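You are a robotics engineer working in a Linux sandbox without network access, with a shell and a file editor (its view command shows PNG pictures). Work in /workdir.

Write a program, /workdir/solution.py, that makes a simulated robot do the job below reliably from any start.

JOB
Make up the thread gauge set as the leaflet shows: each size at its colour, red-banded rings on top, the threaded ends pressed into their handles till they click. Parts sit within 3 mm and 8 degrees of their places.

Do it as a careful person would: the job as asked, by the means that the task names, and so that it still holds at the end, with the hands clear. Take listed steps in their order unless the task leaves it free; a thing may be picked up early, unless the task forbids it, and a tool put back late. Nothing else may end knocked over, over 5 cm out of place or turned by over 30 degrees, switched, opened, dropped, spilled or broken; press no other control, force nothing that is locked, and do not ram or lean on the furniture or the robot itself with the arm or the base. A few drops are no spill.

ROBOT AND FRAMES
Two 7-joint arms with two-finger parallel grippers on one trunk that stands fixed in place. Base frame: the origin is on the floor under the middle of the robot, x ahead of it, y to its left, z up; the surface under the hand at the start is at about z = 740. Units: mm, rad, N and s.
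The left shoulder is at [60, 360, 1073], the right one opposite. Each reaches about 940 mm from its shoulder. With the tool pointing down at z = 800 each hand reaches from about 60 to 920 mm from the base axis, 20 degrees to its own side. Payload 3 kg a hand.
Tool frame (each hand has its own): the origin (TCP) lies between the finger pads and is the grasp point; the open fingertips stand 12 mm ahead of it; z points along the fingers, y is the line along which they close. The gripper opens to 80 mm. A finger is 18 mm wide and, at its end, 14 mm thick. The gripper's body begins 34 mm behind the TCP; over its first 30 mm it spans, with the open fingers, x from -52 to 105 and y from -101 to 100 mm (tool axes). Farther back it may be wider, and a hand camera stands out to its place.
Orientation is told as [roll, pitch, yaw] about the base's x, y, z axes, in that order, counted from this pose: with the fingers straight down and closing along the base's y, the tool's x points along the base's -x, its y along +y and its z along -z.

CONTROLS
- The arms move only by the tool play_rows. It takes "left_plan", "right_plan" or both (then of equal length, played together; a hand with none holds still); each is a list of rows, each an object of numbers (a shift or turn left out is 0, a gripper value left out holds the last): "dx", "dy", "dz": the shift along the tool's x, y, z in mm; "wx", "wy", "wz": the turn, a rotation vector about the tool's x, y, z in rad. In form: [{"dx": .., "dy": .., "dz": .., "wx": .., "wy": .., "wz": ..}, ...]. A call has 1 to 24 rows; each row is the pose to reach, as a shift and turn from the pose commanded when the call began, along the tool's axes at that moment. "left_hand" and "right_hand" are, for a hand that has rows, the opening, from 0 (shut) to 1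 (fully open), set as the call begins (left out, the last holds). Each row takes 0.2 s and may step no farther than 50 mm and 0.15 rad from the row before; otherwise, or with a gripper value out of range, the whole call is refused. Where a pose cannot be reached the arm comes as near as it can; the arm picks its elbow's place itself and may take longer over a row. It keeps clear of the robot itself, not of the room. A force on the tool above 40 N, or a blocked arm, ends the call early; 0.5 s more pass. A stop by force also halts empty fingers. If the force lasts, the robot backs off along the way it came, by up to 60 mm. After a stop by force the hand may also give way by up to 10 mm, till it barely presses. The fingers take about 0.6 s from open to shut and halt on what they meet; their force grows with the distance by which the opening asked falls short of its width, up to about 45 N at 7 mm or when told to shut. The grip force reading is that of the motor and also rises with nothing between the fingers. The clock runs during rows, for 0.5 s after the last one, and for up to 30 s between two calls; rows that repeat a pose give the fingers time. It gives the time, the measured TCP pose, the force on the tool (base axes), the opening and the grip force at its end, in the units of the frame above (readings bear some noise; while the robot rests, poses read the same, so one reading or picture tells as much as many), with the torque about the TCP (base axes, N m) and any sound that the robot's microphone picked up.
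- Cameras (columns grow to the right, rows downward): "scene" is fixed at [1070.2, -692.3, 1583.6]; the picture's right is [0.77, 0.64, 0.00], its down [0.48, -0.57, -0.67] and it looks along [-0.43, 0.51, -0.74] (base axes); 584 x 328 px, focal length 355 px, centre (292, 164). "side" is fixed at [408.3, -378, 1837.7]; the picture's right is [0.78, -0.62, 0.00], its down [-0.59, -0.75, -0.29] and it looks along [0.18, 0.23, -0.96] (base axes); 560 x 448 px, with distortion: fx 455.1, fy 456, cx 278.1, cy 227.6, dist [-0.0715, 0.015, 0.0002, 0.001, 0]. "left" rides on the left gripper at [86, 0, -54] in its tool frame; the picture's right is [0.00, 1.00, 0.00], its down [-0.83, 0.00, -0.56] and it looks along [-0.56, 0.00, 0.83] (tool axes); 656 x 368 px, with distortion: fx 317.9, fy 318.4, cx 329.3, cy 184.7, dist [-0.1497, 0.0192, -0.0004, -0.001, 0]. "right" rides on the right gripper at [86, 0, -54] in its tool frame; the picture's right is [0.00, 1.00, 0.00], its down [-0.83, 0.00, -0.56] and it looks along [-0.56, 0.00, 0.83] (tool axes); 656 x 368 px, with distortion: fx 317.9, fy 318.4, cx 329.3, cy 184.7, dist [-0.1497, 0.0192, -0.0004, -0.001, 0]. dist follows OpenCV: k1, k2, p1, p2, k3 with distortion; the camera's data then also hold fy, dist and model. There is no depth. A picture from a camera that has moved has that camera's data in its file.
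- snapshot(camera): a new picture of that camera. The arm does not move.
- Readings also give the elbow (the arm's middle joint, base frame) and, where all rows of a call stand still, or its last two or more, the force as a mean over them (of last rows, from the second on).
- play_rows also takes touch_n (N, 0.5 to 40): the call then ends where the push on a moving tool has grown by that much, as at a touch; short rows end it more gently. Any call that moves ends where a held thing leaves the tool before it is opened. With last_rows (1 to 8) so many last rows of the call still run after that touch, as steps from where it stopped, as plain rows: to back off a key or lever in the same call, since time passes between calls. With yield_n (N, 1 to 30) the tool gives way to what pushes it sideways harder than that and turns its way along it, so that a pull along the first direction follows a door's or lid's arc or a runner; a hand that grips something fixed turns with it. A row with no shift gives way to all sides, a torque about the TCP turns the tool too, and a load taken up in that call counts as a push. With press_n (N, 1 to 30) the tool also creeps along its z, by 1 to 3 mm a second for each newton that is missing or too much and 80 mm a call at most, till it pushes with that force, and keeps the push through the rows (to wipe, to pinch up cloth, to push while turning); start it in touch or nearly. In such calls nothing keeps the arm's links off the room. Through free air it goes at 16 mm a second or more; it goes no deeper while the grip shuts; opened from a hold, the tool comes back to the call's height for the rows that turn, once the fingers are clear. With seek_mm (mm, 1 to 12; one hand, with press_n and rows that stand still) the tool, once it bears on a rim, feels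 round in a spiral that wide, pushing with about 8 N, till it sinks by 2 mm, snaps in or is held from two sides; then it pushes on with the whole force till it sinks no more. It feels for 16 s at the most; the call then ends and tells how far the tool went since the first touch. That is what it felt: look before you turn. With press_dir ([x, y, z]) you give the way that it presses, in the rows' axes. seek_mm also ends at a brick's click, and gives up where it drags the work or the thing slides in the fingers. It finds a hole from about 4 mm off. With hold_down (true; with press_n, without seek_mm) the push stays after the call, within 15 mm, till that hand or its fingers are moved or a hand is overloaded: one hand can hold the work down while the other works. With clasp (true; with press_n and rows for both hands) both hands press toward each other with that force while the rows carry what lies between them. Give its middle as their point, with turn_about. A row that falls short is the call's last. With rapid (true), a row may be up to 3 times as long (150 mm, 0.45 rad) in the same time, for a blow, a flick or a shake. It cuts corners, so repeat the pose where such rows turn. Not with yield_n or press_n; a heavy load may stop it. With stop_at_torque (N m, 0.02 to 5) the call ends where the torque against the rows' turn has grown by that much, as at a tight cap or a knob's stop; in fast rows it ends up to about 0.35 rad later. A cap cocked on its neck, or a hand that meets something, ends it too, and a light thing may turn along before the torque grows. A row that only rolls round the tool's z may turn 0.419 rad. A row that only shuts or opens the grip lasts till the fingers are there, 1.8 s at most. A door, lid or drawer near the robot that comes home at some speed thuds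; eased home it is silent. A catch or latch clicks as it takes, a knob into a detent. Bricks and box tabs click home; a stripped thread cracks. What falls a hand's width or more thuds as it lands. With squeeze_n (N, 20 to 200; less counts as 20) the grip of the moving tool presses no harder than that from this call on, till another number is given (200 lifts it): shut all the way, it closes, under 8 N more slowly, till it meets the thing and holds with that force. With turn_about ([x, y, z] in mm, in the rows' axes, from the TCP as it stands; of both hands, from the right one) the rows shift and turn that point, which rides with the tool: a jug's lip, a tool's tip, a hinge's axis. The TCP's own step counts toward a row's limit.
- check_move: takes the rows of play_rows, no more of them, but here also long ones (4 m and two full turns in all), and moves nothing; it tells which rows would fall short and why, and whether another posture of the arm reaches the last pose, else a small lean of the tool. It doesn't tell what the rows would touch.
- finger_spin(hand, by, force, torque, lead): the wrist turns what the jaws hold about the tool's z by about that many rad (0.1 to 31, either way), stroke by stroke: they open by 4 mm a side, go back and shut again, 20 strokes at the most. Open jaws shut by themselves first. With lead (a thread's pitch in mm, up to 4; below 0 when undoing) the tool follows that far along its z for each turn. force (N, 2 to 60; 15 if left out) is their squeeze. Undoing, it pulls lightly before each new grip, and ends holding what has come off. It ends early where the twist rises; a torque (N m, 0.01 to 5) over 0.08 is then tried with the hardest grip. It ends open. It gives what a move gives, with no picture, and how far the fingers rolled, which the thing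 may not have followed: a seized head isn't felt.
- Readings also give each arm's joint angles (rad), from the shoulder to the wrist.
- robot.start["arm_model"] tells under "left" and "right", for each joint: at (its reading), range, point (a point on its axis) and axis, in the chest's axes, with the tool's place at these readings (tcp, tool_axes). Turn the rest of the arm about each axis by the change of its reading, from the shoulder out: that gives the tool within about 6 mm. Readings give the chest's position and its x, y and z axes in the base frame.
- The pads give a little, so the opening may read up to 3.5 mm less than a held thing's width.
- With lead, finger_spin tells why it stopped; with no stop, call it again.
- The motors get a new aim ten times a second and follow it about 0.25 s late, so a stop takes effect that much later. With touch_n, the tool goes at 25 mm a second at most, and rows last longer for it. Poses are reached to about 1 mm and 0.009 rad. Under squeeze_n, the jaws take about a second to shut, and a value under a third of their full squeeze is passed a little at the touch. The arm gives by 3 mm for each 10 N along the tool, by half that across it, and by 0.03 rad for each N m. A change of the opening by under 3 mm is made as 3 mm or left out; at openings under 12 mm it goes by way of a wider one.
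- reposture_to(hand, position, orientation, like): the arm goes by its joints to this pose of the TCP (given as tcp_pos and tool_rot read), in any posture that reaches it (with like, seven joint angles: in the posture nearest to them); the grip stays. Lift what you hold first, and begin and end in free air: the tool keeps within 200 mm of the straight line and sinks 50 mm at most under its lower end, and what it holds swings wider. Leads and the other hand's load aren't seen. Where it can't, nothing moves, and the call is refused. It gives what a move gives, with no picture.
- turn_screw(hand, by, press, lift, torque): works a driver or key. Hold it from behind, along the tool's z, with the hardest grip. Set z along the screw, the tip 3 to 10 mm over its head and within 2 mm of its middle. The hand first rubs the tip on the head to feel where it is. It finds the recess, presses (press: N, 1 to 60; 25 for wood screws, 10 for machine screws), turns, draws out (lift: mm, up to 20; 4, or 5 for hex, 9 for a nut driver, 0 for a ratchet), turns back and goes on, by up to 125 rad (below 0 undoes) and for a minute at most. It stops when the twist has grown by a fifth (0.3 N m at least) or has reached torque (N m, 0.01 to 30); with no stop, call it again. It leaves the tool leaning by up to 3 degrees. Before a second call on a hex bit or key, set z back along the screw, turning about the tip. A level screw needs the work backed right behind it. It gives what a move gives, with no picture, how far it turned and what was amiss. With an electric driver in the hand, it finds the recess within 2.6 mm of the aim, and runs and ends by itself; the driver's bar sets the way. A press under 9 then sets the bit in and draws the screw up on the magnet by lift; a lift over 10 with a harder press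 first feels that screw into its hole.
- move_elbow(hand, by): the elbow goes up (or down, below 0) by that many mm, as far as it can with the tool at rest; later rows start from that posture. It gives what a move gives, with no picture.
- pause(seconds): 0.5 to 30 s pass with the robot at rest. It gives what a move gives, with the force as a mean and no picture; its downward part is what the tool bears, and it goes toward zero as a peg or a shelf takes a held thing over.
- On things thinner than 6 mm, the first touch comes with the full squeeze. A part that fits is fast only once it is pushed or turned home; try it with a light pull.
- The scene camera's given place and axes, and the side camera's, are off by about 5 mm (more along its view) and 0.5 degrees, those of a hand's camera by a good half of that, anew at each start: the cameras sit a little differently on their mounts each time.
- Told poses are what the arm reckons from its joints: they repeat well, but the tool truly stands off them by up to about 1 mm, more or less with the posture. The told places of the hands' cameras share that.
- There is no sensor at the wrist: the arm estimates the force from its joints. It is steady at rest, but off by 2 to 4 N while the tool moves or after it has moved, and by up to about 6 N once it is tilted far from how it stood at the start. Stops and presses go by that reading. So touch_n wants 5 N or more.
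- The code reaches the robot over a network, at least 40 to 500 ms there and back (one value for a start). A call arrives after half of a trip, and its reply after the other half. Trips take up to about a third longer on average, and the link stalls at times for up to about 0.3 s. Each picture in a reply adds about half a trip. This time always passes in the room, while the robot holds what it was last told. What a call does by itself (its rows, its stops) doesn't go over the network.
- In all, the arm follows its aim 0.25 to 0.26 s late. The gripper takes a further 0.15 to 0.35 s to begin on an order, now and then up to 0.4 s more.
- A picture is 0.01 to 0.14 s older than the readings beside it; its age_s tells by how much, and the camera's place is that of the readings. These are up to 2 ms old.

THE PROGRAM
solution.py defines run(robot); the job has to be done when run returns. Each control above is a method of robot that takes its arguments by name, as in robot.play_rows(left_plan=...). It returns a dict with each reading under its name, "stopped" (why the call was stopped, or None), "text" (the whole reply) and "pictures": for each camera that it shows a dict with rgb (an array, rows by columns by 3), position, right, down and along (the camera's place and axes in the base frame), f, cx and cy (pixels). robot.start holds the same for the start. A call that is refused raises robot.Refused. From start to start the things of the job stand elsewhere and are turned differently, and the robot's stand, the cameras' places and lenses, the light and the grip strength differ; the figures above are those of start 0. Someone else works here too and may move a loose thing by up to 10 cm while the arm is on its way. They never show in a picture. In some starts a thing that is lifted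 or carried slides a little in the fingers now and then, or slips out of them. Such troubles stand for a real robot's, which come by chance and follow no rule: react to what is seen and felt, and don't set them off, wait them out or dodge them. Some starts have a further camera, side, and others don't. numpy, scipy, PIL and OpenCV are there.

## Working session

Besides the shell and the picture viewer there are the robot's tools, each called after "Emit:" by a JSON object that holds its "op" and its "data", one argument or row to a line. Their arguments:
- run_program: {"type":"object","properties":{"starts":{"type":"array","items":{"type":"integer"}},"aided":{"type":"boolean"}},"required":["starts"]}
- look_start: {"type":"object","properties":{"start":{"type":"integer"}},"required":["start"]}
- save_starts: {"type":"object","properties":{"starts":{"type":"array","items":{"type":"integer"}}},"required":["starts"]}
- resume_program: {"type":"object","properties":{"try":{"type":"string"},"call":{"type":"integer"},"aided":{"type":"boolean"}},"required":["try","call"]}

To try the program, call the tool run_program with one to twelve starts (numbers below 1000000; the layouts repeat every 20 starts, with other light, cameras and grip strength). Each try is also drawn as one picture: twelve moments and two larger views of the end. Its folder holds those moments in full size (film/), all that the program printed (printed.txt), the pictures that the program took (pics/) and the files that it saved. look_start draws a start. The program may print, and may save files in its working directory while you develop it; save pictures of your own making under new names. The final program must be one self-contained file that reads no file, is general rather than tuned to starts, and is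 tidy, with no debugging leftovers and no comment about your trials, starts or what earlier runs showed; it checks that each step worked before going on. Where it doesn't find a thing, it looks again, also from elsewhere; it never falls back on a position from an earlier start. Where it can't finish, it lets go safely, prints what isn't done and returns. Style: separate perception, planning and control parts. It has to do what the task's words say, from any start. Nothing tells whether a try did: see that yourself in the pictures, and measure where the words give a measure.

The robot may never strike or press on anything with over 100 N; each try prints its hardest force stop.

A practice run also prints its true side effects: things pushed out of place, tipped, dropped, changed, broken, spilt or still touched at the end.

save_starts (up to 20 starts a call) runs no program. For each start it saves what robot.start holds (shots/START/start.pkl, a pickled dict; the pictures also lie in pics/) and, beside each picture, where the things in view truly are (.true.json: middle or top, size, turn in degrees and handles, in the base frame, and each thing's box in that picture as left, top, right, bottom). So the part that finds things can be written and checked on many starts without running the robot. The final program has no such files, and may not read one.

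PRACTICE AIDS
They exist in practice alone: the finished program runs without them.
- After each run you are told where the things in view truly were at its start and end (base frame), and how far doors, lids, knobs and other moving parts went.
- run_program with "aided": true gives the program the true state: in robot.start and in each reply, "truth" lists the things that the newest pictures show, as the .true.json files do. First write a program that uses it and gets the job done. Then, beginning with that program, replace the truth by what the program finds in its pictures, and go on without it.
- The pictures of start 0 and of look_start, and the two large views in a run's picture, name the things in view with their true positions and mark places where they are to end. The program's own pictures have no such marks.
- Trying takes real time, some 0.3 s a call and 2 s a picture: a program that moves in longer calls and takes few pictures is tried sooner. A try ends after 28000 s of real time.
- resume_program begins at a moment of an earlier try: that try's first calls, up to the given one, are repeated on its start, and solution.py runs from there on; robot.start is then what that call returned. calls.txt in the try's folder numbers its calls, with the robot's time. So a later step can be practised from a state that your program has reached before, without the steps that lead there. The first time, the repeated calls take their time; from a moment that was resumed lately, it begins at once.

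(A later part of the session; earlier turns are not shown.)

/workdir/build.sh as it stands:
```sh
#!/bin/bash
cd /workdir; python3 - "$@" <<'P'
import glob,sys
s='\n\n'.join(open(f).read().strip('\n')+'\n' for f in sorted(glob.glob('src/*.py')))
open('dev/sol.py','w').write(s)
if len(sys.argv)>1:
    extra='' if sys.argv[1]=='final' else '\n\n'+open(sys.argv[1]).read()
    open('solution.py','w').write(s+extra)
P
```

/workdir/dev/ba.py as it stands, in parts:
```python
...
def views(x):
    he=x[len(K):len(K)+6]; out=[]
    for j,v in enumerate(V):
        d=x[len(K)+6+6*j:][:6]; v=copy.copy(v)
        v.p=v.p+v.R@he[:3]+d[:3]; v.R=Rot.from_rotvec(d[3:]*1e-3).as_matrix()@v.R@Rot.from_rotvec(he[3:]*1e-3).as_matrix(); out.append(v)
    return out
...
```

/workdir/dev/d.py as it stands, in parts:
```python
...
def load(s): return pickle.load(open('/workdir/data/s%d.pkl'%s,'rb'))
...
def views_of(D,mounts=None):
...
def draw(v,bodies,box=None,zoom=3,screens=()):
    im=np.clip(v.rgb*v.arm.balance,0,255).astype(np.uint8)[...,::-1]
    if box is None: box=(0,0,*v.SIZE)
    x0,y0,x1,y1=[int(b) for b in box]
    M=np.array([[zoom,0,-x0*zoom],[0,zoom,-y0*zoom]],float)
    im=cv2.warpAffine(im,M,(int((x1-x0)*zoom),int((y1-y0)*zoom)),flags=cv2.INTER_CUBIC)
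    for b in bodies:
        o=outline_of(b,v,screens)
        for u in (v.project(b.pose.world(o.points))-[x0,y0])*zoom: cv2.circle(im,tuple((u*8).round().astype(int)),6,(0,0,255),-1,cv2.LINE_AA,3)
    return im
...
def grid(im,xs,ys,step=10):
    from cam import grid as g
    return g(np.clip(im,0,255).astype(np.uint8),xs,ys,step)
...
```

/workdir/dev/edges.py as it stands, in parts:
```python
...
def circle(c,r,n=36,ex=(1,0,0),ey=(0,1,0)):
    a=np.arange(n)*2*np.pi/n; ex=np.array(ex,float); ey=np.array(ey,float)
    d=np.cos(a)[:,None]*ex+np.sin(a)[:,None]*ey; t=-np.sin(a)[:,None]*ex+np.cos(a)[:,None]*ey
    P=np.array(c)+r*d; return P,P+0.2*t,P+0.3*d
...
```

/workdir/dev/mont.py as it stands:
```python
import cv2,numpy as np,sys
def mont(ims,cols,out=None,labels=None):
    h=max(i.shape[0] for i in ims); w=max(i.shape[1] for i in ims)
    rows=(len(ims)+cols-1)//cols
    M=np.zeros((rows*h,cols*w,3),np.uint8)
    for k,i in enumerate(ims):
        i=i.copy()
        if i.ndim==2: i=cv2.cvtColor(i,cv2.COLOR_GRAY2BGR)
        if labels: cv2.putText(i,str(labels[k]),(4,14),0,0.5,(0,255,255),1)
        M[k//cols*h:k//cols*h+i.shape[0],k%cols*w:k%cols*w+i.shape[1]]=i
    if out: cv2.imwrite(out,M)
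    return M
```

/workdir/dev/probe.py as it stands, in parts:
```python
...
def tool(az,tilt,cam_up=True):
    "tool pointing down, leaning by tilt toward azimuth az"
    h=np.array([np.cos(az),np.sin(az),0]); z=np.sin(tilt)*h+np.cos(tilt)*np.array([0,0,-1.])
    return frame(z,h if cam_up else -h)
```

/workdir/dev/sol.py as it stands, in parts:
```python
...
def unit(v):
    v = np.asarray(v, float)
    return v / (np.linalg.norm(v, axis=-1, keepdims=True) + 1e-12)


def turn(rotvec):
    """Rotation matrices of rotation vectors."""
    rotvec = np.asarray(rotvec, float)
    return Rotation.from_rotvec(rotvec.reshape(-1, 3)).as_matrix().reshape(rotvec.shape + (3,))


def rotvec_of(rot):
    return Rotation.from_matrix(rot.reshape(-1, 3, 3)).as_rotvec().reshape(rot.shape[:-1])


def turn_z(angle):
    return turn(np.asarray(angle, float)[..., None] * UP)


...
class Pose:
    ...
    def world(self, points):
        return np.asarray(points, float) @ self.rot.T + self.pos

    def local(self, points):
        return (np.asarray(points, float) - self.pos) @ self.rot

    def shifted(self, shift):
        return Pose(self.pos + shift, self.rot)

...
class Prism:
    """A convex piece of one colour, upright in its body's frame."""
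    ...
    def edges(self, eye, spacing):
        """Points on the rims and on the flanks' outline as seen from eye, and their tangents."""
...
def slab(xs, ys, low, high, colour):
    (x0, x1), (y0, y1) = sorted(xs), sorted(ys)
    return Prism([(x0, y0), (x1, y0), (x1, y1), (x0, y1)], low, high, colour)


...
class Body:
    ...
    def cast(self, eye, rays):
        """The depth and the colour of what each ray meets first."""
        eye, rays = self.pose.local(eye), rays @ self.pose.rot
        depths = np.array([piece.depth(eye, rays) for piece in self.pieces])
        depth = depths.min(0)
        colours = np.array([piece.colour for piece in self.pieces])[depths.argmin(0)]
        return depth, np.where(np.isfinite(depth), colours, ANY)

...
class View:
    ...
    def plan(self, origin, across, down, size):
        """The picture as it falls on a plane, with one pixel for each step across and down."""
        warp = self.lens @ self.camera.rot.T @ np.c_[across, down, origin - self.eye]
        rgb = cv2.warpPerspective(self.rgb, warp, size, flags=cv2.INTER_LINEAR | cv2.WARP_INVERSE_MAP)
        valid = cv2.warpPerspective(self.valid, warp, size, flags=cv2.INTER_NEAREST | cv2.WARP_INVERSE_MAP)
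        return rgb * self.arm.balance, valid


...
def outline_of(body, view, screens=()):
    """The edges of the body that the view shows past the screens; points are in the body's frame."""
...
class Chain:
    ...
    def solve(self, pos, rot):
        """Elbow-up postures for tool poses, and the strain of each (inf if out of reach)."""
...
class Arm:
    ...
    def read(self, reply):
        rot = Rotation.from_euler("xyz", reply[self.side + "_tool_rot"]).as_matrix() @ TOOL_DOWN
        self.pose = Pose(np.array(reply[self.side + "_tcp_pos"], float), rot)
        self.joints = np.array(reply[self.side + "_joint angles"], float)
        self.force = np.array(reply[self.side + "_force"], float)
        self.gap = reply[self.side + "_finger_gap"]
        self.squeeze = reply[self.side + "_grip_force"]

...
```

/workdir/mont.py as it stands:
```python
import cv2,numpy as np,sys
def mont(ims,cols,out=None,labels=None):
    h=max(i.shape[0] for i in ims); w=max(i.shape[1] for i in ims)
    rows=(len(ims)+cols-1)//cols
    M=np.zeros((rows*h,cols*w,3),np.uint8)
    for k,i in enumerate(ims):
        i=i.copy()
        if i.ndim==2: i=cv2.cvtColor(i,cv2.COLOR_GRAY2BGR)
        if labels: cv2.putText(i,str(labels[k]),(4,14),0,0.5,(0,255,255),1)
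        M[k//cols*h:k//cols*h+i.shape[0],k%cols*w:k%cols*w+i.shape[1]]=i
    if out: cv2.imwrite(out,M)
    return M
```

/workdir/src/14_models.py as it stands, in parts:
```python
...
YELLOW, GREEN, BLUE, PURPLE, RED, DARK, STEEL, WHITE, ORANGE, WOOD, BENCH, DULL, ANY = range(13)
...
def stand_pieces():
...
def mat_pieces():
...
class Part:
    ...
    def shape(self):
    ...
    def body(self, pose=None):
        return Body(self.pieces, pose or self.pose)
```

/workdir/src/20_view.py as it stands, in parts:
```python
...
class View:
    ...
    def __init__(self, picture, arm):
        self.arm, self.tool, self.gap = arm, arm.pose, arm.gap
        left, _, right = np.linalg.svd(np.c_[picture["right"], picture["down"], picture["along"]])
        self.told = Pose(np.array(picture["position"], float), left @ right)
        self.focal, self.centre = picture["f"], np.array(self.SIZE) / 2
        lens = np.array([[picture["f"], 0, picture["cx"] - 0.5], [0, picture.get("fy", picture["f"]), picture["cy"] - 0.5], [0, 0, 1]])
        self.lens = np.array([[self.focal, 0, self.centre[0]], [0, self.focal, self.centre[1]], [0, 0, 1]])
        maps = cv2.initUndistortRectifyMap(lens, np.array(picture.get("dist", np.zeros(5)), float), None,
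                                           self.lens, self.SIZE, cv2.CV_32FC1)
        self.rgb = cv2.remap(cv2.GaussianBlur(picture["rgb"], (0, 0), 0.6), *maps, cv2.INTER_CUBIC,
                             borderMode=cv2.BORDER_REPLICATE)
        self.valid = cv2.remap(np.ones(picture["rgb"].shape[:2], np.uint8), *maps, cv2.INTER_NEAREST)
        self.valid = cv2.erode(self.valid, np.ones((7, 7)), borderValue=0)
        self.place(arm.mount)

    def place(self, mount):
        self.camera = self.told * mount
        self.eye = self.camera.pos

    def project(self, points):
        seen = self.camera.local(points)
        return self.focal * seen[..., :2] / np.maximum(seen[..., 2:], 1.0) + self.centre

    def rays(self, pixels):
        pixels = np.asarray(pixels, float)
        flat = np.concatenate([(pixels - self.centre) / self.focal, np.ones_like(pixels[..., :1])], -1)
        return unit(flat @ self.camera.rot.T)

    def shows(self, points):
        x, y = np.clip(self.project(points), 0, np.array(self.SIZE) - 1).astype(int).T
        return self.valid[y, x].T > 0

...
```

View /workdir/v/a.png

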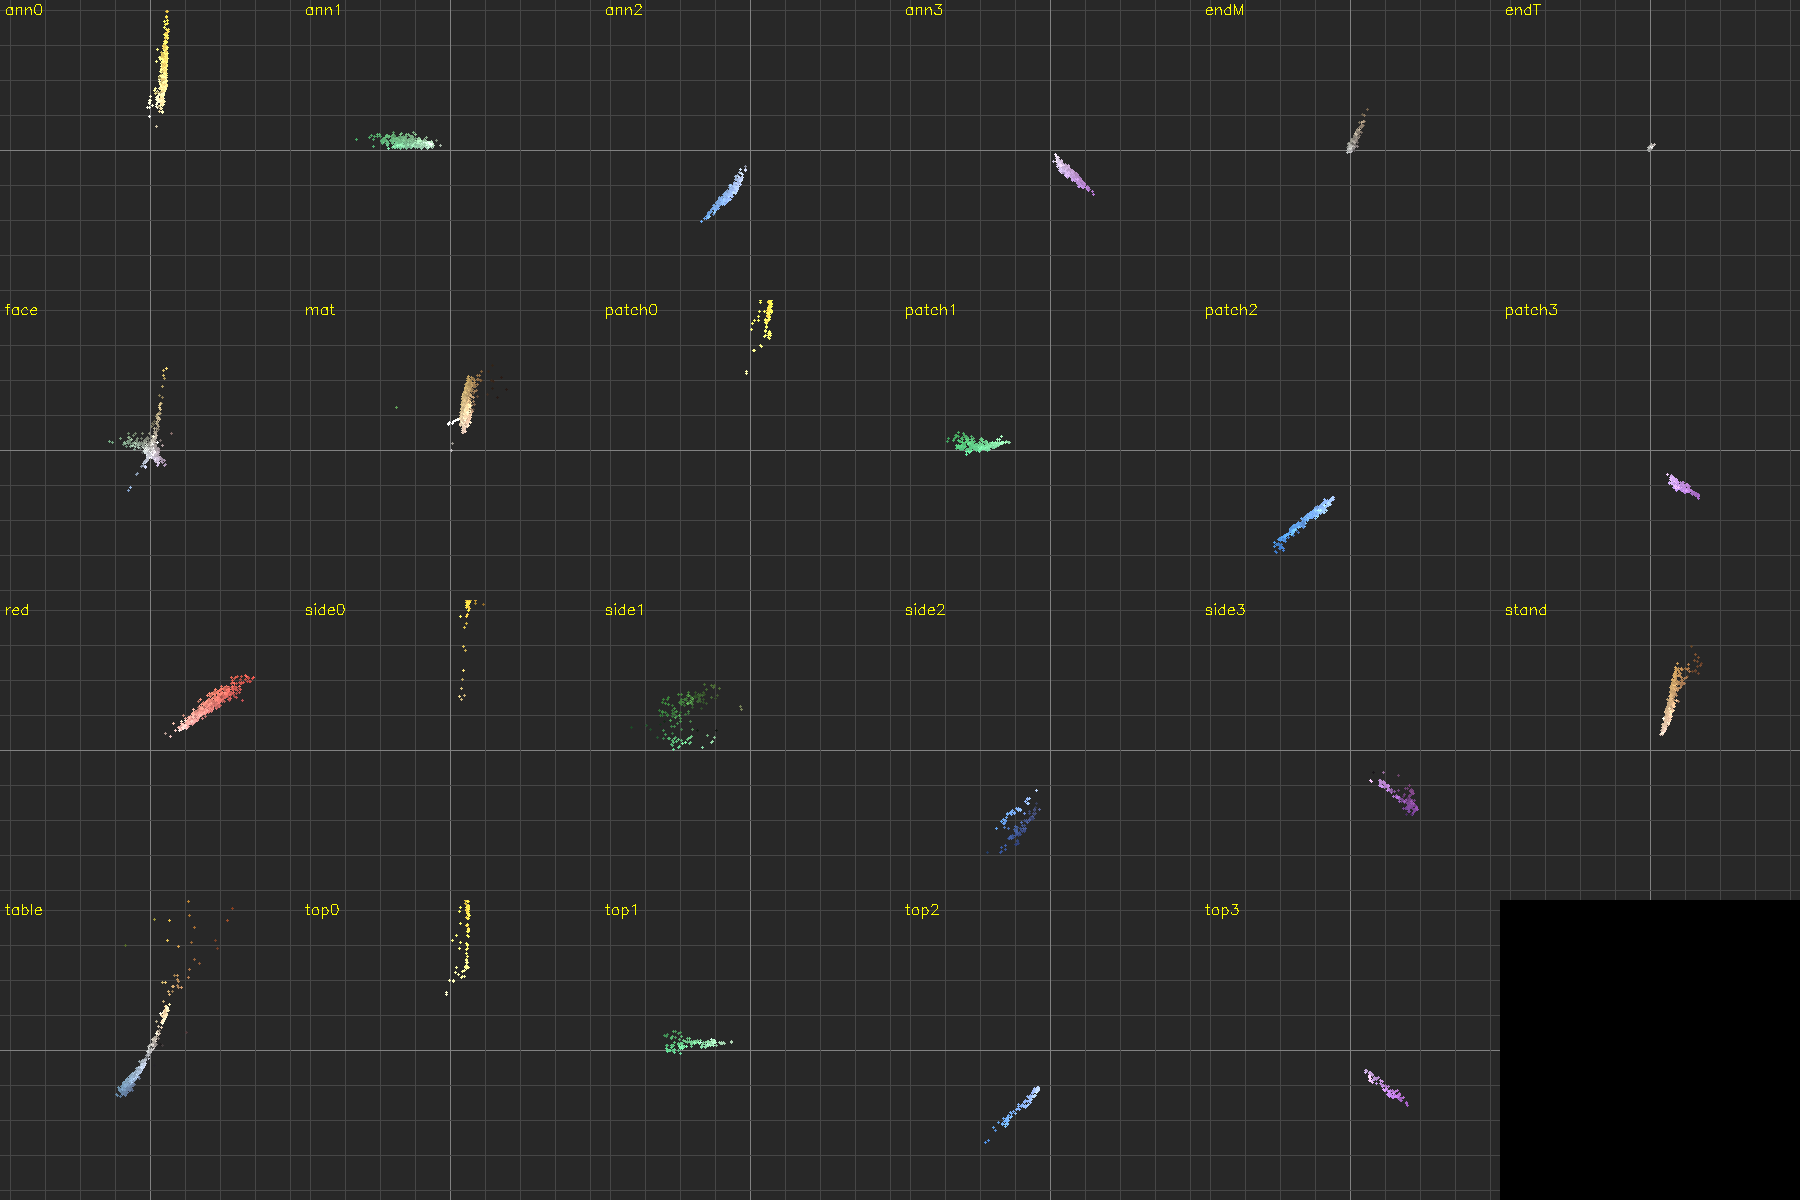

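```bash
cd /workdir; cat >> src/14_models.py <<'E'


def fingers(tool, gap):
    """The two fingers of a hand at this pose and opening."""
    pieces = [Prism([(0, 12.3), (0, -6), (16, -6), (14, 12.3)], -9.3, 9.3, DULL),
              Prism([(4, -6), (13, -36), (29, -36), (27, -22), (16, -6)], -10.5, 10.5, DULL)]
    return [Body(pieces, tool * Pose(np.array([0, s * gap / 2, 0]), np.array([[0, 0, s], [s, 0, 0], [0, 1.0, 0]])))
            for s in (-1, 1)]
E
cat > src/19_colour.py <<'E'
# ======================================================================================
# Perception: colours
# ======================================================================================

# For each colour: its hue in degrees, how narrow it is, and the strengths at which it begins and is certain.
HUES = {YELLOW: (84, 2.5, 0.17, 0.36), GREEN: (168, 0.6, 0.05, 0.16), BLUE: (-113, 1.0, 0.17, 0.36),
        PURPLE: (-48, 1.0, 0.03, 0.12), RED: (35, 2.0, 0.10, 0.26), ORANGE: (56, 2.0, 0.55, 0.75)}


def tint(rgb, colour):
    """How much white-balanced pixels have of a colour: below 0 none of it, above 1 certainly that."""
    red, green, blue = np.moveaxis(np.log(rgb + np.float32(10)), -1, 0)
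    if colour == DARK:
        return (np.log(100) - (red + green + blue) / 3) / 0.6
    a, b = 0.7071 * (red - green), 0.4082 * (red + green - 2 * blue)
    if colour in (STEEL, WHITE):
        return (0.17 - np.hypot(a, b)) / 0.11
    hue, narrow, begins, certain = HUES[colour]
    cos, sin = np.cos(np.radians(hue)), np.sin(np.radians(hue))
    return (a * cos + b * sin - narrow * np.abs(b * cos - a * sin) - begins) / (certain - begins)
E
cat > src/24_fit.py <<'E'
# ======================================================================================
# Perception: fitting a body's edges to pictures
# ======================================================================================

class Outline:
    """The edges of a body that a view shows past some screens, and where the picture has them."""

    def __init__(self, body, view, screens, reach):
        self.view = view
        self.trace(body, [*view.fingers, *screens])
        if len(self.points):
            self.search(reach)

    def trace(self, body, screens):
        view = self.view
        eye = body.pose.local(view.eye)
        pixel = np.linalg.norm(eye) / view.focal
        spacing = max(2.0, 3.5 * pixel)
        points, tangents = map(np.concatenate, zip(*(p.edges(eye, spacing) for p in body.pieces if p.colour != DULL)))
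        points, tangents = body.pose.world(points), tangents @ body.pose.rot.T
        inside = view.shows(points)
        points, tangents = points[inside], tangents[inside]
        far = np.linalg.norm(points - view.eye, axis=1)
        aside = np.cross(tangents, unit(points - view.eye))
        keep = np.linalg.norm(aside, axis=1) > 0.3
        aside = unit(aside)
        (depth_a, a), (depth_b, b) = (body.cast(view.eye, unit(points + s * aside - view.eye)) for s in (-0.2, 0.2))
        keep &= (a != b) & (np.minimum(a, b) < DULL) & (np.minimum(depth_a, depth_b) > far - 2)
        for screen in screens:
            for s in (-2 * pixel, 2 * pixel):
                keep[keep] = screen.cast(view.eye, unit((points + s * aside - view.eye)[keep]))[0] > far[keep] - 1
        self.points, tangents, outward = points[keep], tangents[keep], (aside * np.sign(b - a)[:, None])[keep]
        self.inner, self.outer = np.minimum(a, b)[keep], np.maximum(a, b)[keep]
        self.pixels = view.project(self.points)
        normals = unit((view.project(self.points + 0.1 * tangents) - self.pixels)[:, ::-1] * [1, -1])
        self.normals = normals * np.sign(((view.project(self.points + 0.1 * outward) - self.pixels) * normals).sum(1))[:, None]

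    def search(self, reach):
        """Looks along each normal for the sharpest step from the inner colour to the outer one."""
        steps = np.arange(-reach - 2, reach + 2.01, 0.5)
        rgb = self.view.colours(self.pixels[:, None] + steps[None, :, None] * self.normals[:, None])
        self.shades = np.zeros((2, *rgb.shape[:2]))
        for shade, colours in zip(self.shades, (self.inner, self.outer)):
            for colour in set(colours[colours < DULL]):
                shade[colours == colour] = tint(rgb[colours == colour], colour)
        inner, outer = np.clip(self.shades, -0.7, 3)
        before, after = slice(None, -8), slice(8, None)
        change = (inner[:, before] - inner[:, after]) + (outer[:, after] - outer[:, before])
        gate = np.clip(change / 0.6, 0, 1) * np.clip(inner[:, before] + 0.6, 0, 1)
        slope = np.linalg.norm(rgb[:, 5:-3] - rgb[:, 3:-5], axis=2)
        steps = steps[4:-4]
        merit = np.sqrt(slope) * (gate + 0.03) / (1 + (steps / (1.5 * reach)) ** 2)
        best, row = np.clip(merit.argmax(1), 1, len(steps) - 2), np.arange(len(rgb))
        a, b, c = merit[row, best - 1], merit[row, best], merit[row, best + 1]
        self.misses = steps[best] + 0.25 * np.clip((a - c) / np.minimum(a - 2 * b + c, -1e-6), -2, 2)
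        self.trust = gate[row, best] * np.clip(slope[row, best] / 12, 0, 1) * (b >= a) * (b >= c)

    def rates(self):
        """How far each edge point moves along its normal for each mm that it is shifted."""
        seen = self.view.camera.local(self.points)
        rates = np.c_[self.normals, -(self.normals * seen[:, :2]).sum(1) / seen[:, 2]]
        return (rates * self.view.focal / seen[:, 2:]) @ self.view.camera.rot.T

    def weights(self, reach):
        return self.trust / (1 + (self.misses / (0.3 * reach)) ** 2)


def outlines(body, views, screens, reach):
    found = (Outline(body, view, screens, reach) for view in views)
    return [outline for outline in found if len(outline.points)]


def twist_rates(rates, levers):
    return np.c_[rates, np.cross(levers, rates)]


def offset(pose, guess):
    """The shift and turn from guess to pose, in base axes."""
    return np.r_[pose.pos - guess.pos, rotvec_of(pose.rot @ guess.rot.T)]


def stiffness(shifts, turns, axes=np.eye(3)):
    """How firmly a guess holds, from how far it may be off along and about these axes."""
    scaled = np.kron(np.eye(2), axes) / np.r_[shifts, turns]
    return scaled @ scaled.T


def align(body, views, held, reaches=(6, 4, 2.5, 1.5, 1.5), screens=()):
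    """The pose, near the body's own, at which its edges fit the views best."""
    pose = body.pose
    for reach in reaches:
        normal, right = held.copy(), -held @ offset(pose, body.pose)
        for outline in outlines(Body(body.pieces, pose), views, screens, reach):
            rates = twist_rates(outline.rates(), outline.points - pose.pos)
            weighted = rates.T * outline.weights(reach) / (0.7 * reach) ** 2
            normal, right = normal + weighted @ rates, right + weighted @ outline.misses
        step = np.linalg.solve(normal, right)
        pose = Pose(pose.pos + step[:3], turn(step[3:]) @ pose.rot)
    return pose


def agreement(body, views, screens=()):
    """From 0 to 1, how well the views bear out the body's edges, colour by colour."""
    found = outlines(body, views, screens, 2.0)
    if not found:
        return 0.0
    colours = np.concatenate([outline.inner for outline in found])
    met = np.concatenate([outline.trust / (1 + (outline.misses / 1.3) ** 4) for outline in found])
    groups = [met[colours == colour] for colour in set(colours)]
    return np.average([group.mean() for group in groups], weights=[len(group) ** 0.5 for group in groups])


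def calibrate(bodies, views):
    """Finds how the views' camera sits on its hand, and the common pose of some level bodies."""
    pose, mount = bodies[0].pose, views[0].arm.mount
    held = 1 / np.array([50, 50, 1.0, 0.1, 2.5, 2.5, 2.5, 0.004, 0.004, 0.004]) ** 2
    for reach in (9, 7, 5, 3, 2, 2):
        normal, right = np.diag(held), -held * np.r_[0, 0, pose.pos[2], 0, mount.pos, rotvec_of(mount.rot)]
        for view in views:
            view.place(mount)
        for outline in outlines(Body([piece for body in bodies for piece in body.pieces], pose), views, (), reach):
            rates, camera = outline.rates(), outline.view.camera
            rates = np.c_[twist_rates(rates, outline.points - pose.pos)[:, [0, 1, 2, 5]],
                          -twist_rates(rates @ camera.rot, camera.local(outline.points))]
            weighted = rates.T * outline.weights(reach) / 2.0 ** 2
            normal, right = normal + weighted @ rates, right + weighted @ outline.misses
        step = np.linalg.solve(normal, right)
        pose, mount = Pose(pose.pos + step[:3], turn_z(step[3]) @ pose.rot), mount * Pose(step[4:7], turn(step[7:]))
    for view in views:
        view.place(mount)
    return pose, mount
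E
python3 - <<'E'
s=open('src/20_view.py').read()
s=s.replace("self.arm, self.tool, self.gap = arm, arm.pose, arm.gap","self.arm, self.tool = arm, arm.pose\n        self.fingers = fingers(arm.pose, arm.gap)")
open('src/20_view.py','w').write(s)
s=open('dev/d.py').read()
s=s.replace("""        o=outline_of(b,v,screens)
        for u in (v.project(b.pose.world(o.points))-[x0,y0])*zoom: cv2.circle(im,tuple((u*8).round().astype(int)),6,(0,0,255),-1,cv2.LINE_AA,3)""","""        o=Outline(b,v,screens,2.0)
        if not len(o.points): continue
        for u,t in zip((o.pixels-[x0,y0])*zoom,o.trust/(1+(o.misses/1.3)**4)): cv2.circle(im,tuple((u*8).round().astype(int)),8,(0,255*t,255*(1-t)),-1,cv2.LINE_AA,3)""")
open('dev/d.py','w').write(s)
E
./build.sh; cat > dev/e7.py <<'E'
import sys,time; sys.path.insert(0,'dev')
from d import *
C=pickle.load(open('v/C.pkl','rb')); out={}
for s in range(20):
    D=load(s); V=views_of(D); o=Pose(D['origin']*[1,1,0.],np.eye(3)); out[s]={}
    for j,side in enumerate(('left','right')):
        W=[v for v in V if v.side==side and v.tag in('calib','survey')]; t=time.time()
        p,m=calibrate([Body(stand_pieces(),o),Body(mat_pieces(),o)],W)
        p2,m2=calibrate([Body(stand_pieces(),o),Body(mat_pieces(),o)],W[:4])
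        out[s][side]=(m.pos,m.rot,p.pos,p.rot)
        if s<9: print(s,side[0],p.pos-o.pos,round(rotvec_of(p.rot)[2]*1e3,1),m.pos,rotvec_of(m.rot)*1e3,'| survey only',p2.pos-o.pos,m2.pos-m.pos,round(time.time()-t,1))
pickle.dump(out,open('v/mounts1.pkl','wb'))
v=W[5]; v.place(m); im=draw(v,[Body(stand_pieces(),p),Body(mat_pieces(),p)],zoom=2)
def mask(v,im,z):
    yy,xx=np.indices(im.shape[:2]); r=v.rays(np.c_[xx.ravel(),yy.ravel()]/z)
    for f in v.fingers:
        m=np.isfinite(f.cast(v.eye,r)[0]).reshape(im.shape[:2]).astype(np.uint8); cv2.drawContours(im,cv2.findContours(m,0,1)[0],-1,(0,255,255),1)
mask(v,im,2)
L=pickle.load(open('runs/006_start11/log.pkl','rb')); print([(l['tag'],l.get('gap')) for l in L])
cv2.imwrite('v/a.png',im)
E
python3 dev/e7.py
```

```text
0 l [ 1.   -1.23 -0.41] 0.7 [ 0.56 -1.18  4.21] [-3.01  3.39  0.92] | survey only [ 0.89 -2.39  0.58] [-0.57  0.13 -0.77] 0.4
0 r [-0.07  0.79 -0.44] -1.3 [1.06 0.07 0.04] [ 2.08  1.83 -4.35] | survey only [ 0.06 -0.35 -0.05] [-1.05  0.01 -0.32] 0.4
1 l [ 0.73 -1.67 -0.24] -0.3 [ 0.74  0.63 -5.23] [-4.87  4.59  2.84] | survey only [ 1.25 -3.03 -0.72] [-0.72  0.71  0.94] 0.4
1 r [ 0.39  0.42 -0.12] -1.5 [ 0.7   1.22 -1.31] [-2.65 -0.69  0.53] | survey only [-0.66 -0.08 -0.2 ] [-0.68 -0.84  0.13] 0.4
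2 l [ 1.02  0.64 -0.65] 0.7 [ 0.3  -0.69 -2.05] [-0.83 -1.51  0.26] | survey only [ 2.02  0.01 -0.28] [-0.28  1.21  0.38] 0.4
2 r [-1.35 -1.22 -0.48] -1.6 [-1.28 -0.99  0.34] [-8.15 -4.69  0.3 ] | survey only [-1.64  0.75  0.06] [1.28 0.88 0.02] 0.4
3 l [-0.16  0.74 -0.45] 0.2 [ 0.53  0.24 -1.17] [-4.55 -1.08 -6.42] | survey only [-0.66 -0.48 -0.19] [-0.52  0.13  0.01] 0.4
3 r [ 0.43 -0.86  0.35] -1.8 [-0.66 -3.38  0.79] [ 1.03 -4.29  0.45] | survey only [3.41 0.01 0.31] [0.63 2.82 1.08] 0.4
4 l [ 1.85  1.3  -1.18] 2.3 [ 4.87  0.79 -6.02] [ 1.69  0.7  -1.09] | survey only [ 2.94 -4.17 -0.93] [-4.89  0.9   0.45] 0.4
4 r [-0.49 -0.49 -0.15] -2.0 [ 1.19  1.07 -3.14] [-0.69 -1.91 -1.03] | survey only [-0.58 -1.22 -0.45] [-1.19 -0.25  0.48] 0.4
5 l [ 1.4   1.02 -0.55] 1.6 [-1.1   2.98  0.7 ] [-3.8  -7.84 -1.99] | survey only [-1.82  2.09 -0.07] [ 1.1  -2.85 -1.11] 0.4
5 r [-0.88 -0.62  0.13] -0.9 [1.52 0.14 1.91] [-0.58 -0.41 -0.38] | survey only [-1.98 -2.06  0.27] [-1.53 -0.64 -0.28] 0.4
6 l [-0.89  0.75 -0.2 ] 0.3 [ 0.54 -2.04 -0.72] [-2.32 -2.89 -2.24] | survey only [ 0.55 -0.28 -0.02] [-0.53  2.08  0.58] 0.4
6 r [ 1.48 -1.   -0.48] -1.5 [ 0.12 -1.14 -0.63] [-1.3   0.57 -0.95] | survey only [ 3.2  -1.38 -0.07] [-0.13  1.28  0.18] 0.4
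7 l [2.28 0.38 0.51] 0.4 [ 1.02 -1.6  -0.44] [ 2.79  4.59 -0.36] | survey only [ 3.5  -0.86  0.14] [-1.    1.34  1.27] 0.4
7 r [ 0.11  0.23 -0.24] -1.3 [ 2.11 -1.78 -7.71] [-4.2  -3.2   2.09] | survey only [ 3.68 -1.74 -0.93] [-2.11  3.52  2.16] 0.4
8 l [-0.8  -0.25 -0.95] 0.7 [1.65 3.11 2.62] [-3.6   0.28  2.94] | survey only [-4.95 -2.33  0.13] [-1.64 -3.36 -1.85] 0.4
8 r [ 1.64 -0.34 -1.03] -2.2 [ 1.65  0.33 -3.47] [-3.79 -1.17 -1.96] | survey only [ 1.73 -1.13 -0.56] [-1.65  0.69  0.13] 0.4
[('pre', None), ('pre', None), ('open', None), ('ring', None), ('ring', None), ('ring', None), ('ring', None), ('ring', None), ('ring', None), ('ring', None), ('pre', None), ('open', None), ('handle', None), ('handle', None), ('handle', None), ('handle', None), ('handle', None), ('handle', None), ('pre', None), ('pre', None), ('pre', None), ('open', None), ('open', None), ('end', None), ('end', None), ('end', None), ('end', None), ('end', None), ('end', None), ('end', None)]
```

View /workdir/v/a.png

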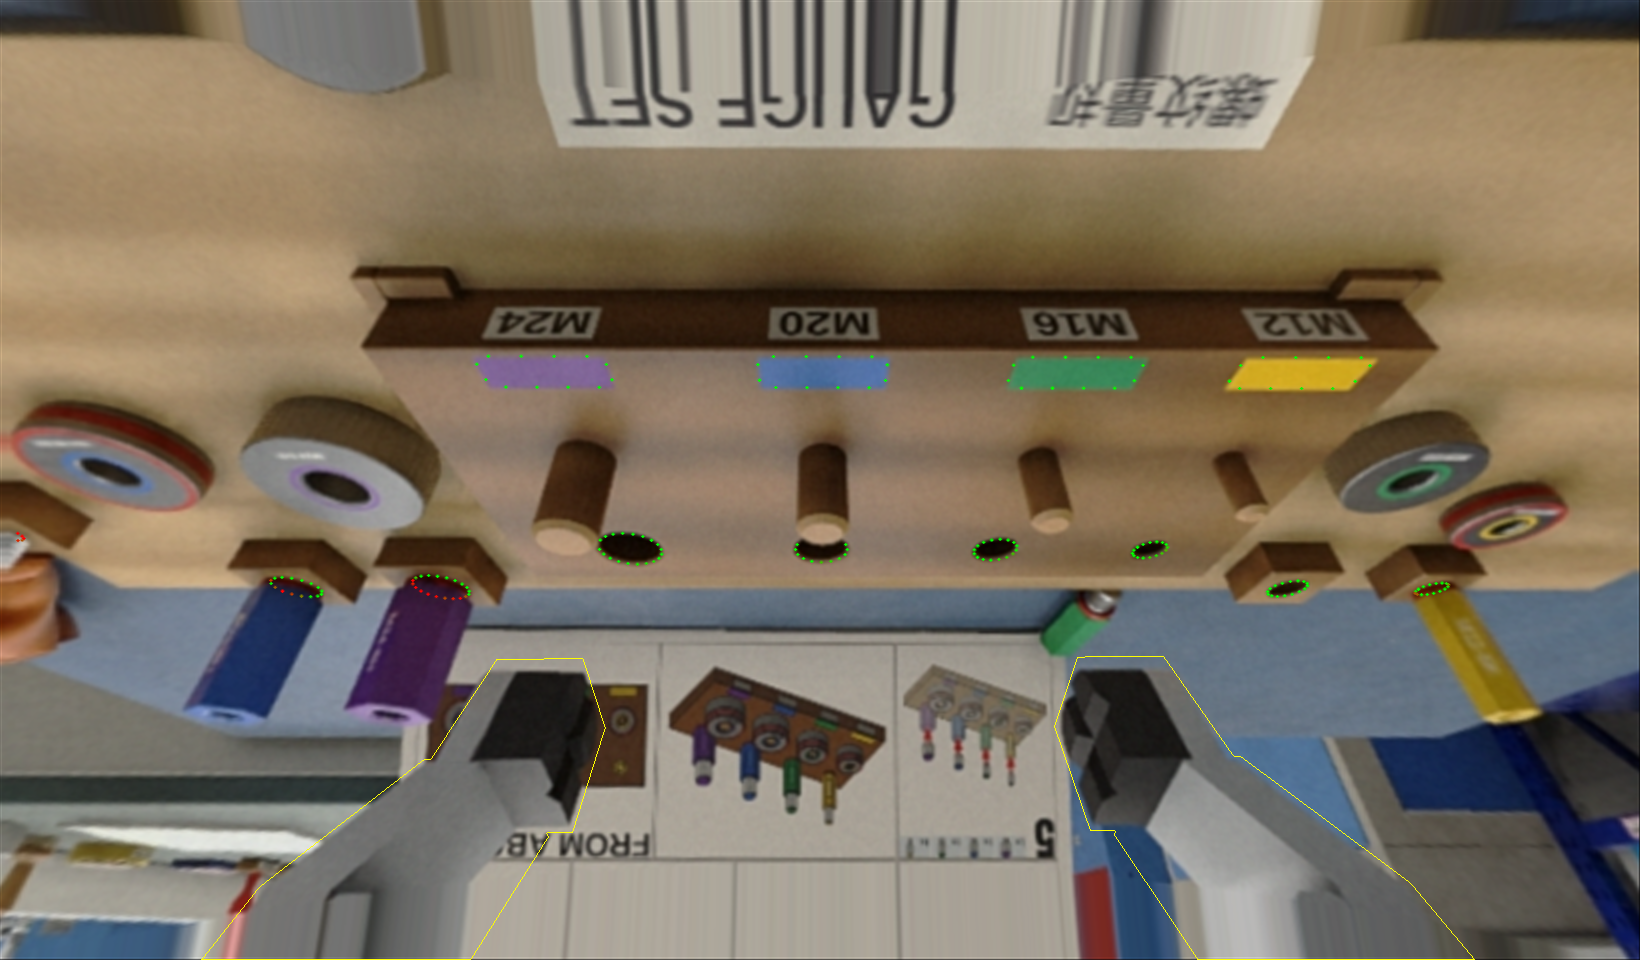

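```bash
cd /workdir; cat > dev/e8.py <<'E'
import sys; sys.path.insert(0,'dev')
from d import *
M=pickle.load(open('v/mounts1.pkl','rb')); acc={-1:[],1:[]}; r=0.06
for s in range(20):
    D=load(s); V=views_of(D,{k:Pose(*M[s][k][:2]) for k in M[s]})
    for side in 'left','right':
        for sg in(-1,1):
            ims=[]
            for v,l in zip(V,D['log']):
                if v.side!=side: continue
                ims.append(v.plan(v.tool.world([9,sg*(l['gap']/2-12),20]),v.tool.rot@[0,sg*r,0],v.tool.rot@[0,0,-r],(650,650))[0])
            acc[sg].append(np.median(ims,0).astype(np.float32))
out=[]
for sg in(-1,1):
    L=acc[sg]; ref=L[0]; sh=[]
    f=lambda x:np.log(x.mean(2)+20)
    for im in L:
        m=cv2.matchTemplate(f(im),f(ref)[100:-100,100:-100],cv2.TM_CCOEFF_NORMED); y,x=np.unravel_index(m.argmax(),m.shape); sh.append((y-100,x-100))
    sh=np.array(sh); print(sh.std(0)*r); sh=sh-sh.mean(0).round().astype(int)
    im=np.mean([np.roll(im,tuple(-q),(0,1)) for im,q in zip(L,sh)],0)
    out.append(grid(255*(im/255)**.7,-12+r*np.arange(650),20-r*np.arange(650),2))
mont(out,2,'v/a.png')
E
python3 dev/e8.py
```

```text
[0.76 0.86]
[0.78 0.86]
```

View /workdir/v/a.png

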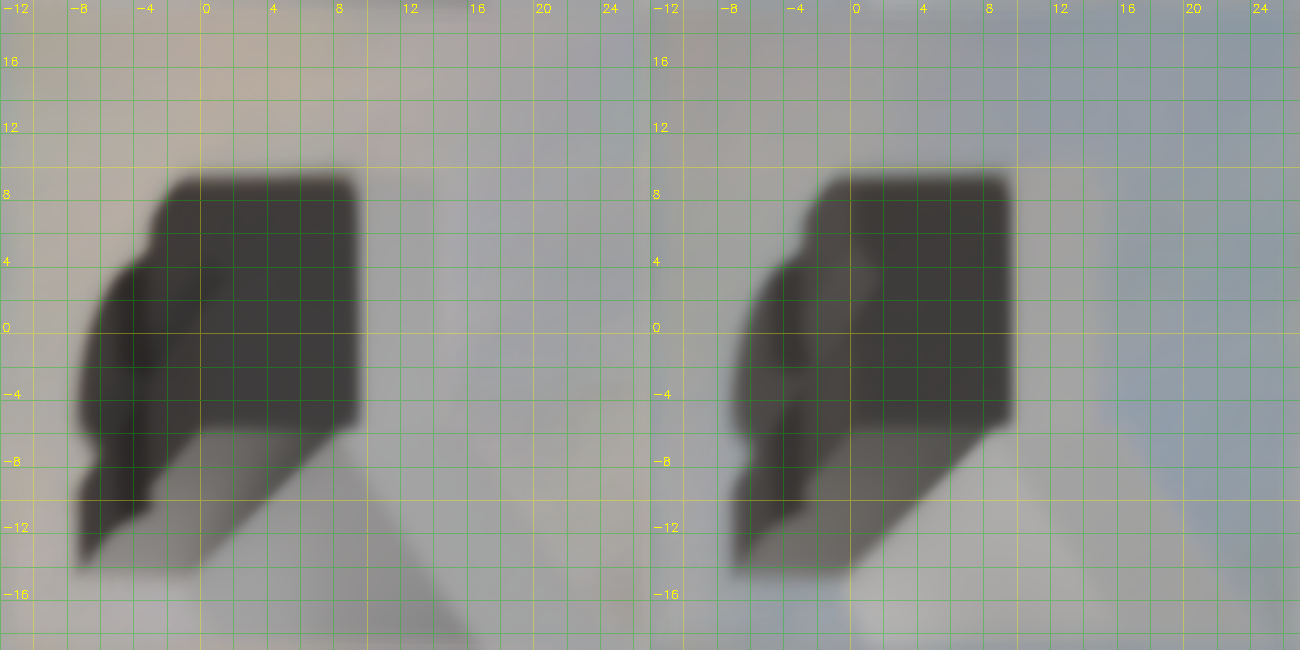

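```bash
cd /workdir; python3 - <<'E'
s=open('src/14_models.py').read()
s=s[:s.index("def fingers(")]+'''FINGER = [Prism([(0, 11), (0, -6), (15.5, -6), (15, 11)], -9.3, 9.3, DULL),
          Prism([(3, -6), (12, -36), (29, -36), (27, -22), (15.5, -6)], -10.5, 10.5, DULL)]


def finger_frames(tool, gap):
    """For each finger: x outward from its pad, y along the tool's z, z across."""
    return {s: tool * Pose(np.array([0, s * gap / 2, 0]), np.array([[0, 0, s], [s, 0, 0], [0, 1.0, 0]])) for s in (-1, 1)}


def pad_face(side):
    """The black face of a finger's pad that the hand's camera sees."""
    return [slab((0, 9.6), (-5.6, 9.45), 9 * side - 0.01, 9 * side + 0.01, DARK)]
'''
open('src/14_models.py','w').write(s)
s=open('src/20_view.py').read()
s=s.replace("        self.fingers = fingers(arm.pose, arm.gap)","""        frames = finger_frames(arm.pose, arm.gap)
        self.fingers = [Body(FINGER, pose) for pose in frames.values()]
        self.pads = [Body(pad_face(side), pose) for side, pose in frames.items()]""")
s+='''
    def finger_colour(self):
        """The colour of the fingers' grey stems, as the camera renders it."""
        spots = np.mgrid[4:14:1.0, -18:-13:1.0, 9:10].reshape(3, -1).T
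        points = np.concatenate([pad.pose.world(spots * [1, 1, np.sign(pad.pieces[0].low)]) for pad in self.pads])
        return np.median(cv2.remap(self.rgb, self.project(points)[None].astype(np.float32), None, cv2.INTER_LINEAR)[0], 0)
'''
open('src/20_view.py','w').write(s)
s=open('src/24_fit.py').read()
s=s.replace("self.trace(body, [*view.fingers, *screens])","self.trace(body, screens)").replace("found = (Outline(body, view, screens, reach) for view in views)","found = (Outline(body, view, [*view.fingers, *screens], reach) for view in views)")
s=s[:s.index("def calibrate")]+'''def calibrate(fixture, views):
    """Finds how the views' camera sits on its hand, from the fingers and a level fixture, and the fixture's pose."""
    pose, mount = fixture.pose, views[0].arm.mount
    held = 1 / np.array([50, 50, 1.0, 0.1, 2.5, 2.5, 2.5, 0.004, 0.004, 0.004]) ** 2
    for reach in (14, 9, 7, 5, 3, 2, 2):
        normal, right = np.diag(held), -held * np.r_[0, 0, pose.pos[2], 0, mount.pos, rotvec_of(mount.rot)]
        for view in views:
            view.place(mount)
        pads = [Outline(pad, view, (), reach) for view in views for pad in view.pads]
        for outline in pads + outlines(Body(fixture.pieces, pose), views, (), min(reach, 9)):
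            rates, camera = outline.rates(), outline.view.camera
            rates = np.c_[twist_rates(rates, outline.points - pose.pos)[:, [0, 1, 2, 5]] * (outline not in pads),
                          -twist_rates(rates @ camera.rot, camera.local(outline.points))]
            weighted = rates.T * outline.weights(reach) / 2.0 ** 2
            normal, right = normal + weighted @ rates, right + weighted @ outline.misses
        step = np.linalg.solve(normal, right)
        pose, mount = Pose(pose.pos + step[:3], turn_z(step[3]) @ pose.rot), mount * Pose(step[4:7], turn(step[7:]))
    for view in views:
        view.place(mount)
    return pose, mount
'''
open('src/24_fit.py','w').write(s)
s=open('dev/d.py').read()
s=s.replace("o=Outline(b,v,screens,2.0)","o=Outline(b,v,[*v.fingers,*screens],2.0)")
open('dev/d.py','w').write(s)
E
./build.sh; cat > dev/e7.py <<'E'
import sys,time; sys.path.insert(0,'dev')
from d import *
out={}; R=[]
for s in range(20):
    D=load(s); V=views_of(D); o=Pose(D['origin']*[1,1,0.],np.eye(3)); out[s]={}
    for j,side in enumerate(('left','right')):
        W=[v for v in V if v.side==side and v.tag in('calib','survey')]; t=time.time()
        F=Body(stand_pieces()+mat_pieces(),o)
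        p2,m2=calibrate(F,W[:4]); p3,m3=calibrate(F,W[:5]); p,m=calibrate(F,W)
        out[s][side]=(m.pos,m.rot,p.pos,p.rot)
        c=W[0].finger_colour()*W[0].arm.balance
        R.append(np.r_[j,p.pos-o.pos,p2.pos-o.pos,p3.pos-o.pos,m.pos,rotvec_of(m.rot)*1e3,m2.pos-m.pos,(rotvec_of(m2.rot)-rotvec_of(m.rot))*1e3,np.log(c/c[1])[[0,2]],np.mean([Outline(b,v,(),2).misses.std() for v in W for b in v.pads])])
R=np.array(R)
for j in 0,1:
    for nm,sl in dict(all=slice(1,4),survey=slice(4,7),plus1=slice(7,10),mount=slice(10,16),dm=slice(16,22),wb=slice(22,25)).items(): print(j,nm,R[R[:,0]==j,sl].mean(0),R[R[:,0]==j,sl].std(0))
pickle.dump(out,open('v/mounts1.pkl','wb'))
E
python3 dev/e7.py
```

```text
0 all [ 0.35  0.05 -0.51] [0.93 0.72 0.37]
0 survey [-0.02 -0.46  0.12] [1.05 0.81 0.83]
0 plus1 [-0.1  -0.39 -0.03] [1.1  0.87 1.04]
0 mount [ 0.39 -0.31 -0.79 -2.3   1.08 -1.11] [1.44 2.01 2.73 2.86 3.29 2.76]
0 dm [ 0.08  0.11 -0.31  1.99 -2.14 -0.01] [0.57 0.32 1.02 2.74 1.56 0.62]
0 wb [ 0.02 -0.01  1.01] [0.01 0.01 0.07]
1 all [ 0.27 -0.42 -0.27] [0.76 0.5  0.42]
1 survey [ 0.12 -0.11  0.09] [0.66 0.33 0.51]
1 plus1 [ 0.13 -0.17 -0.04] [0.59 0.34 0.61]
1 mount [ 0.33  0.13  0.22 -1.82 -1.47 -0.17] [0.89 1.58 3.27 3.58 2.32 1.99]
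1 dm [-0.06  0.13 -0.09  1.33  1.18  0.59] [0.26 0.23 0.51 2.58 1.96 0.61]
1 wb [ 0.02 -0.01  0.98] [0.01 0.01 0.1 ]
```

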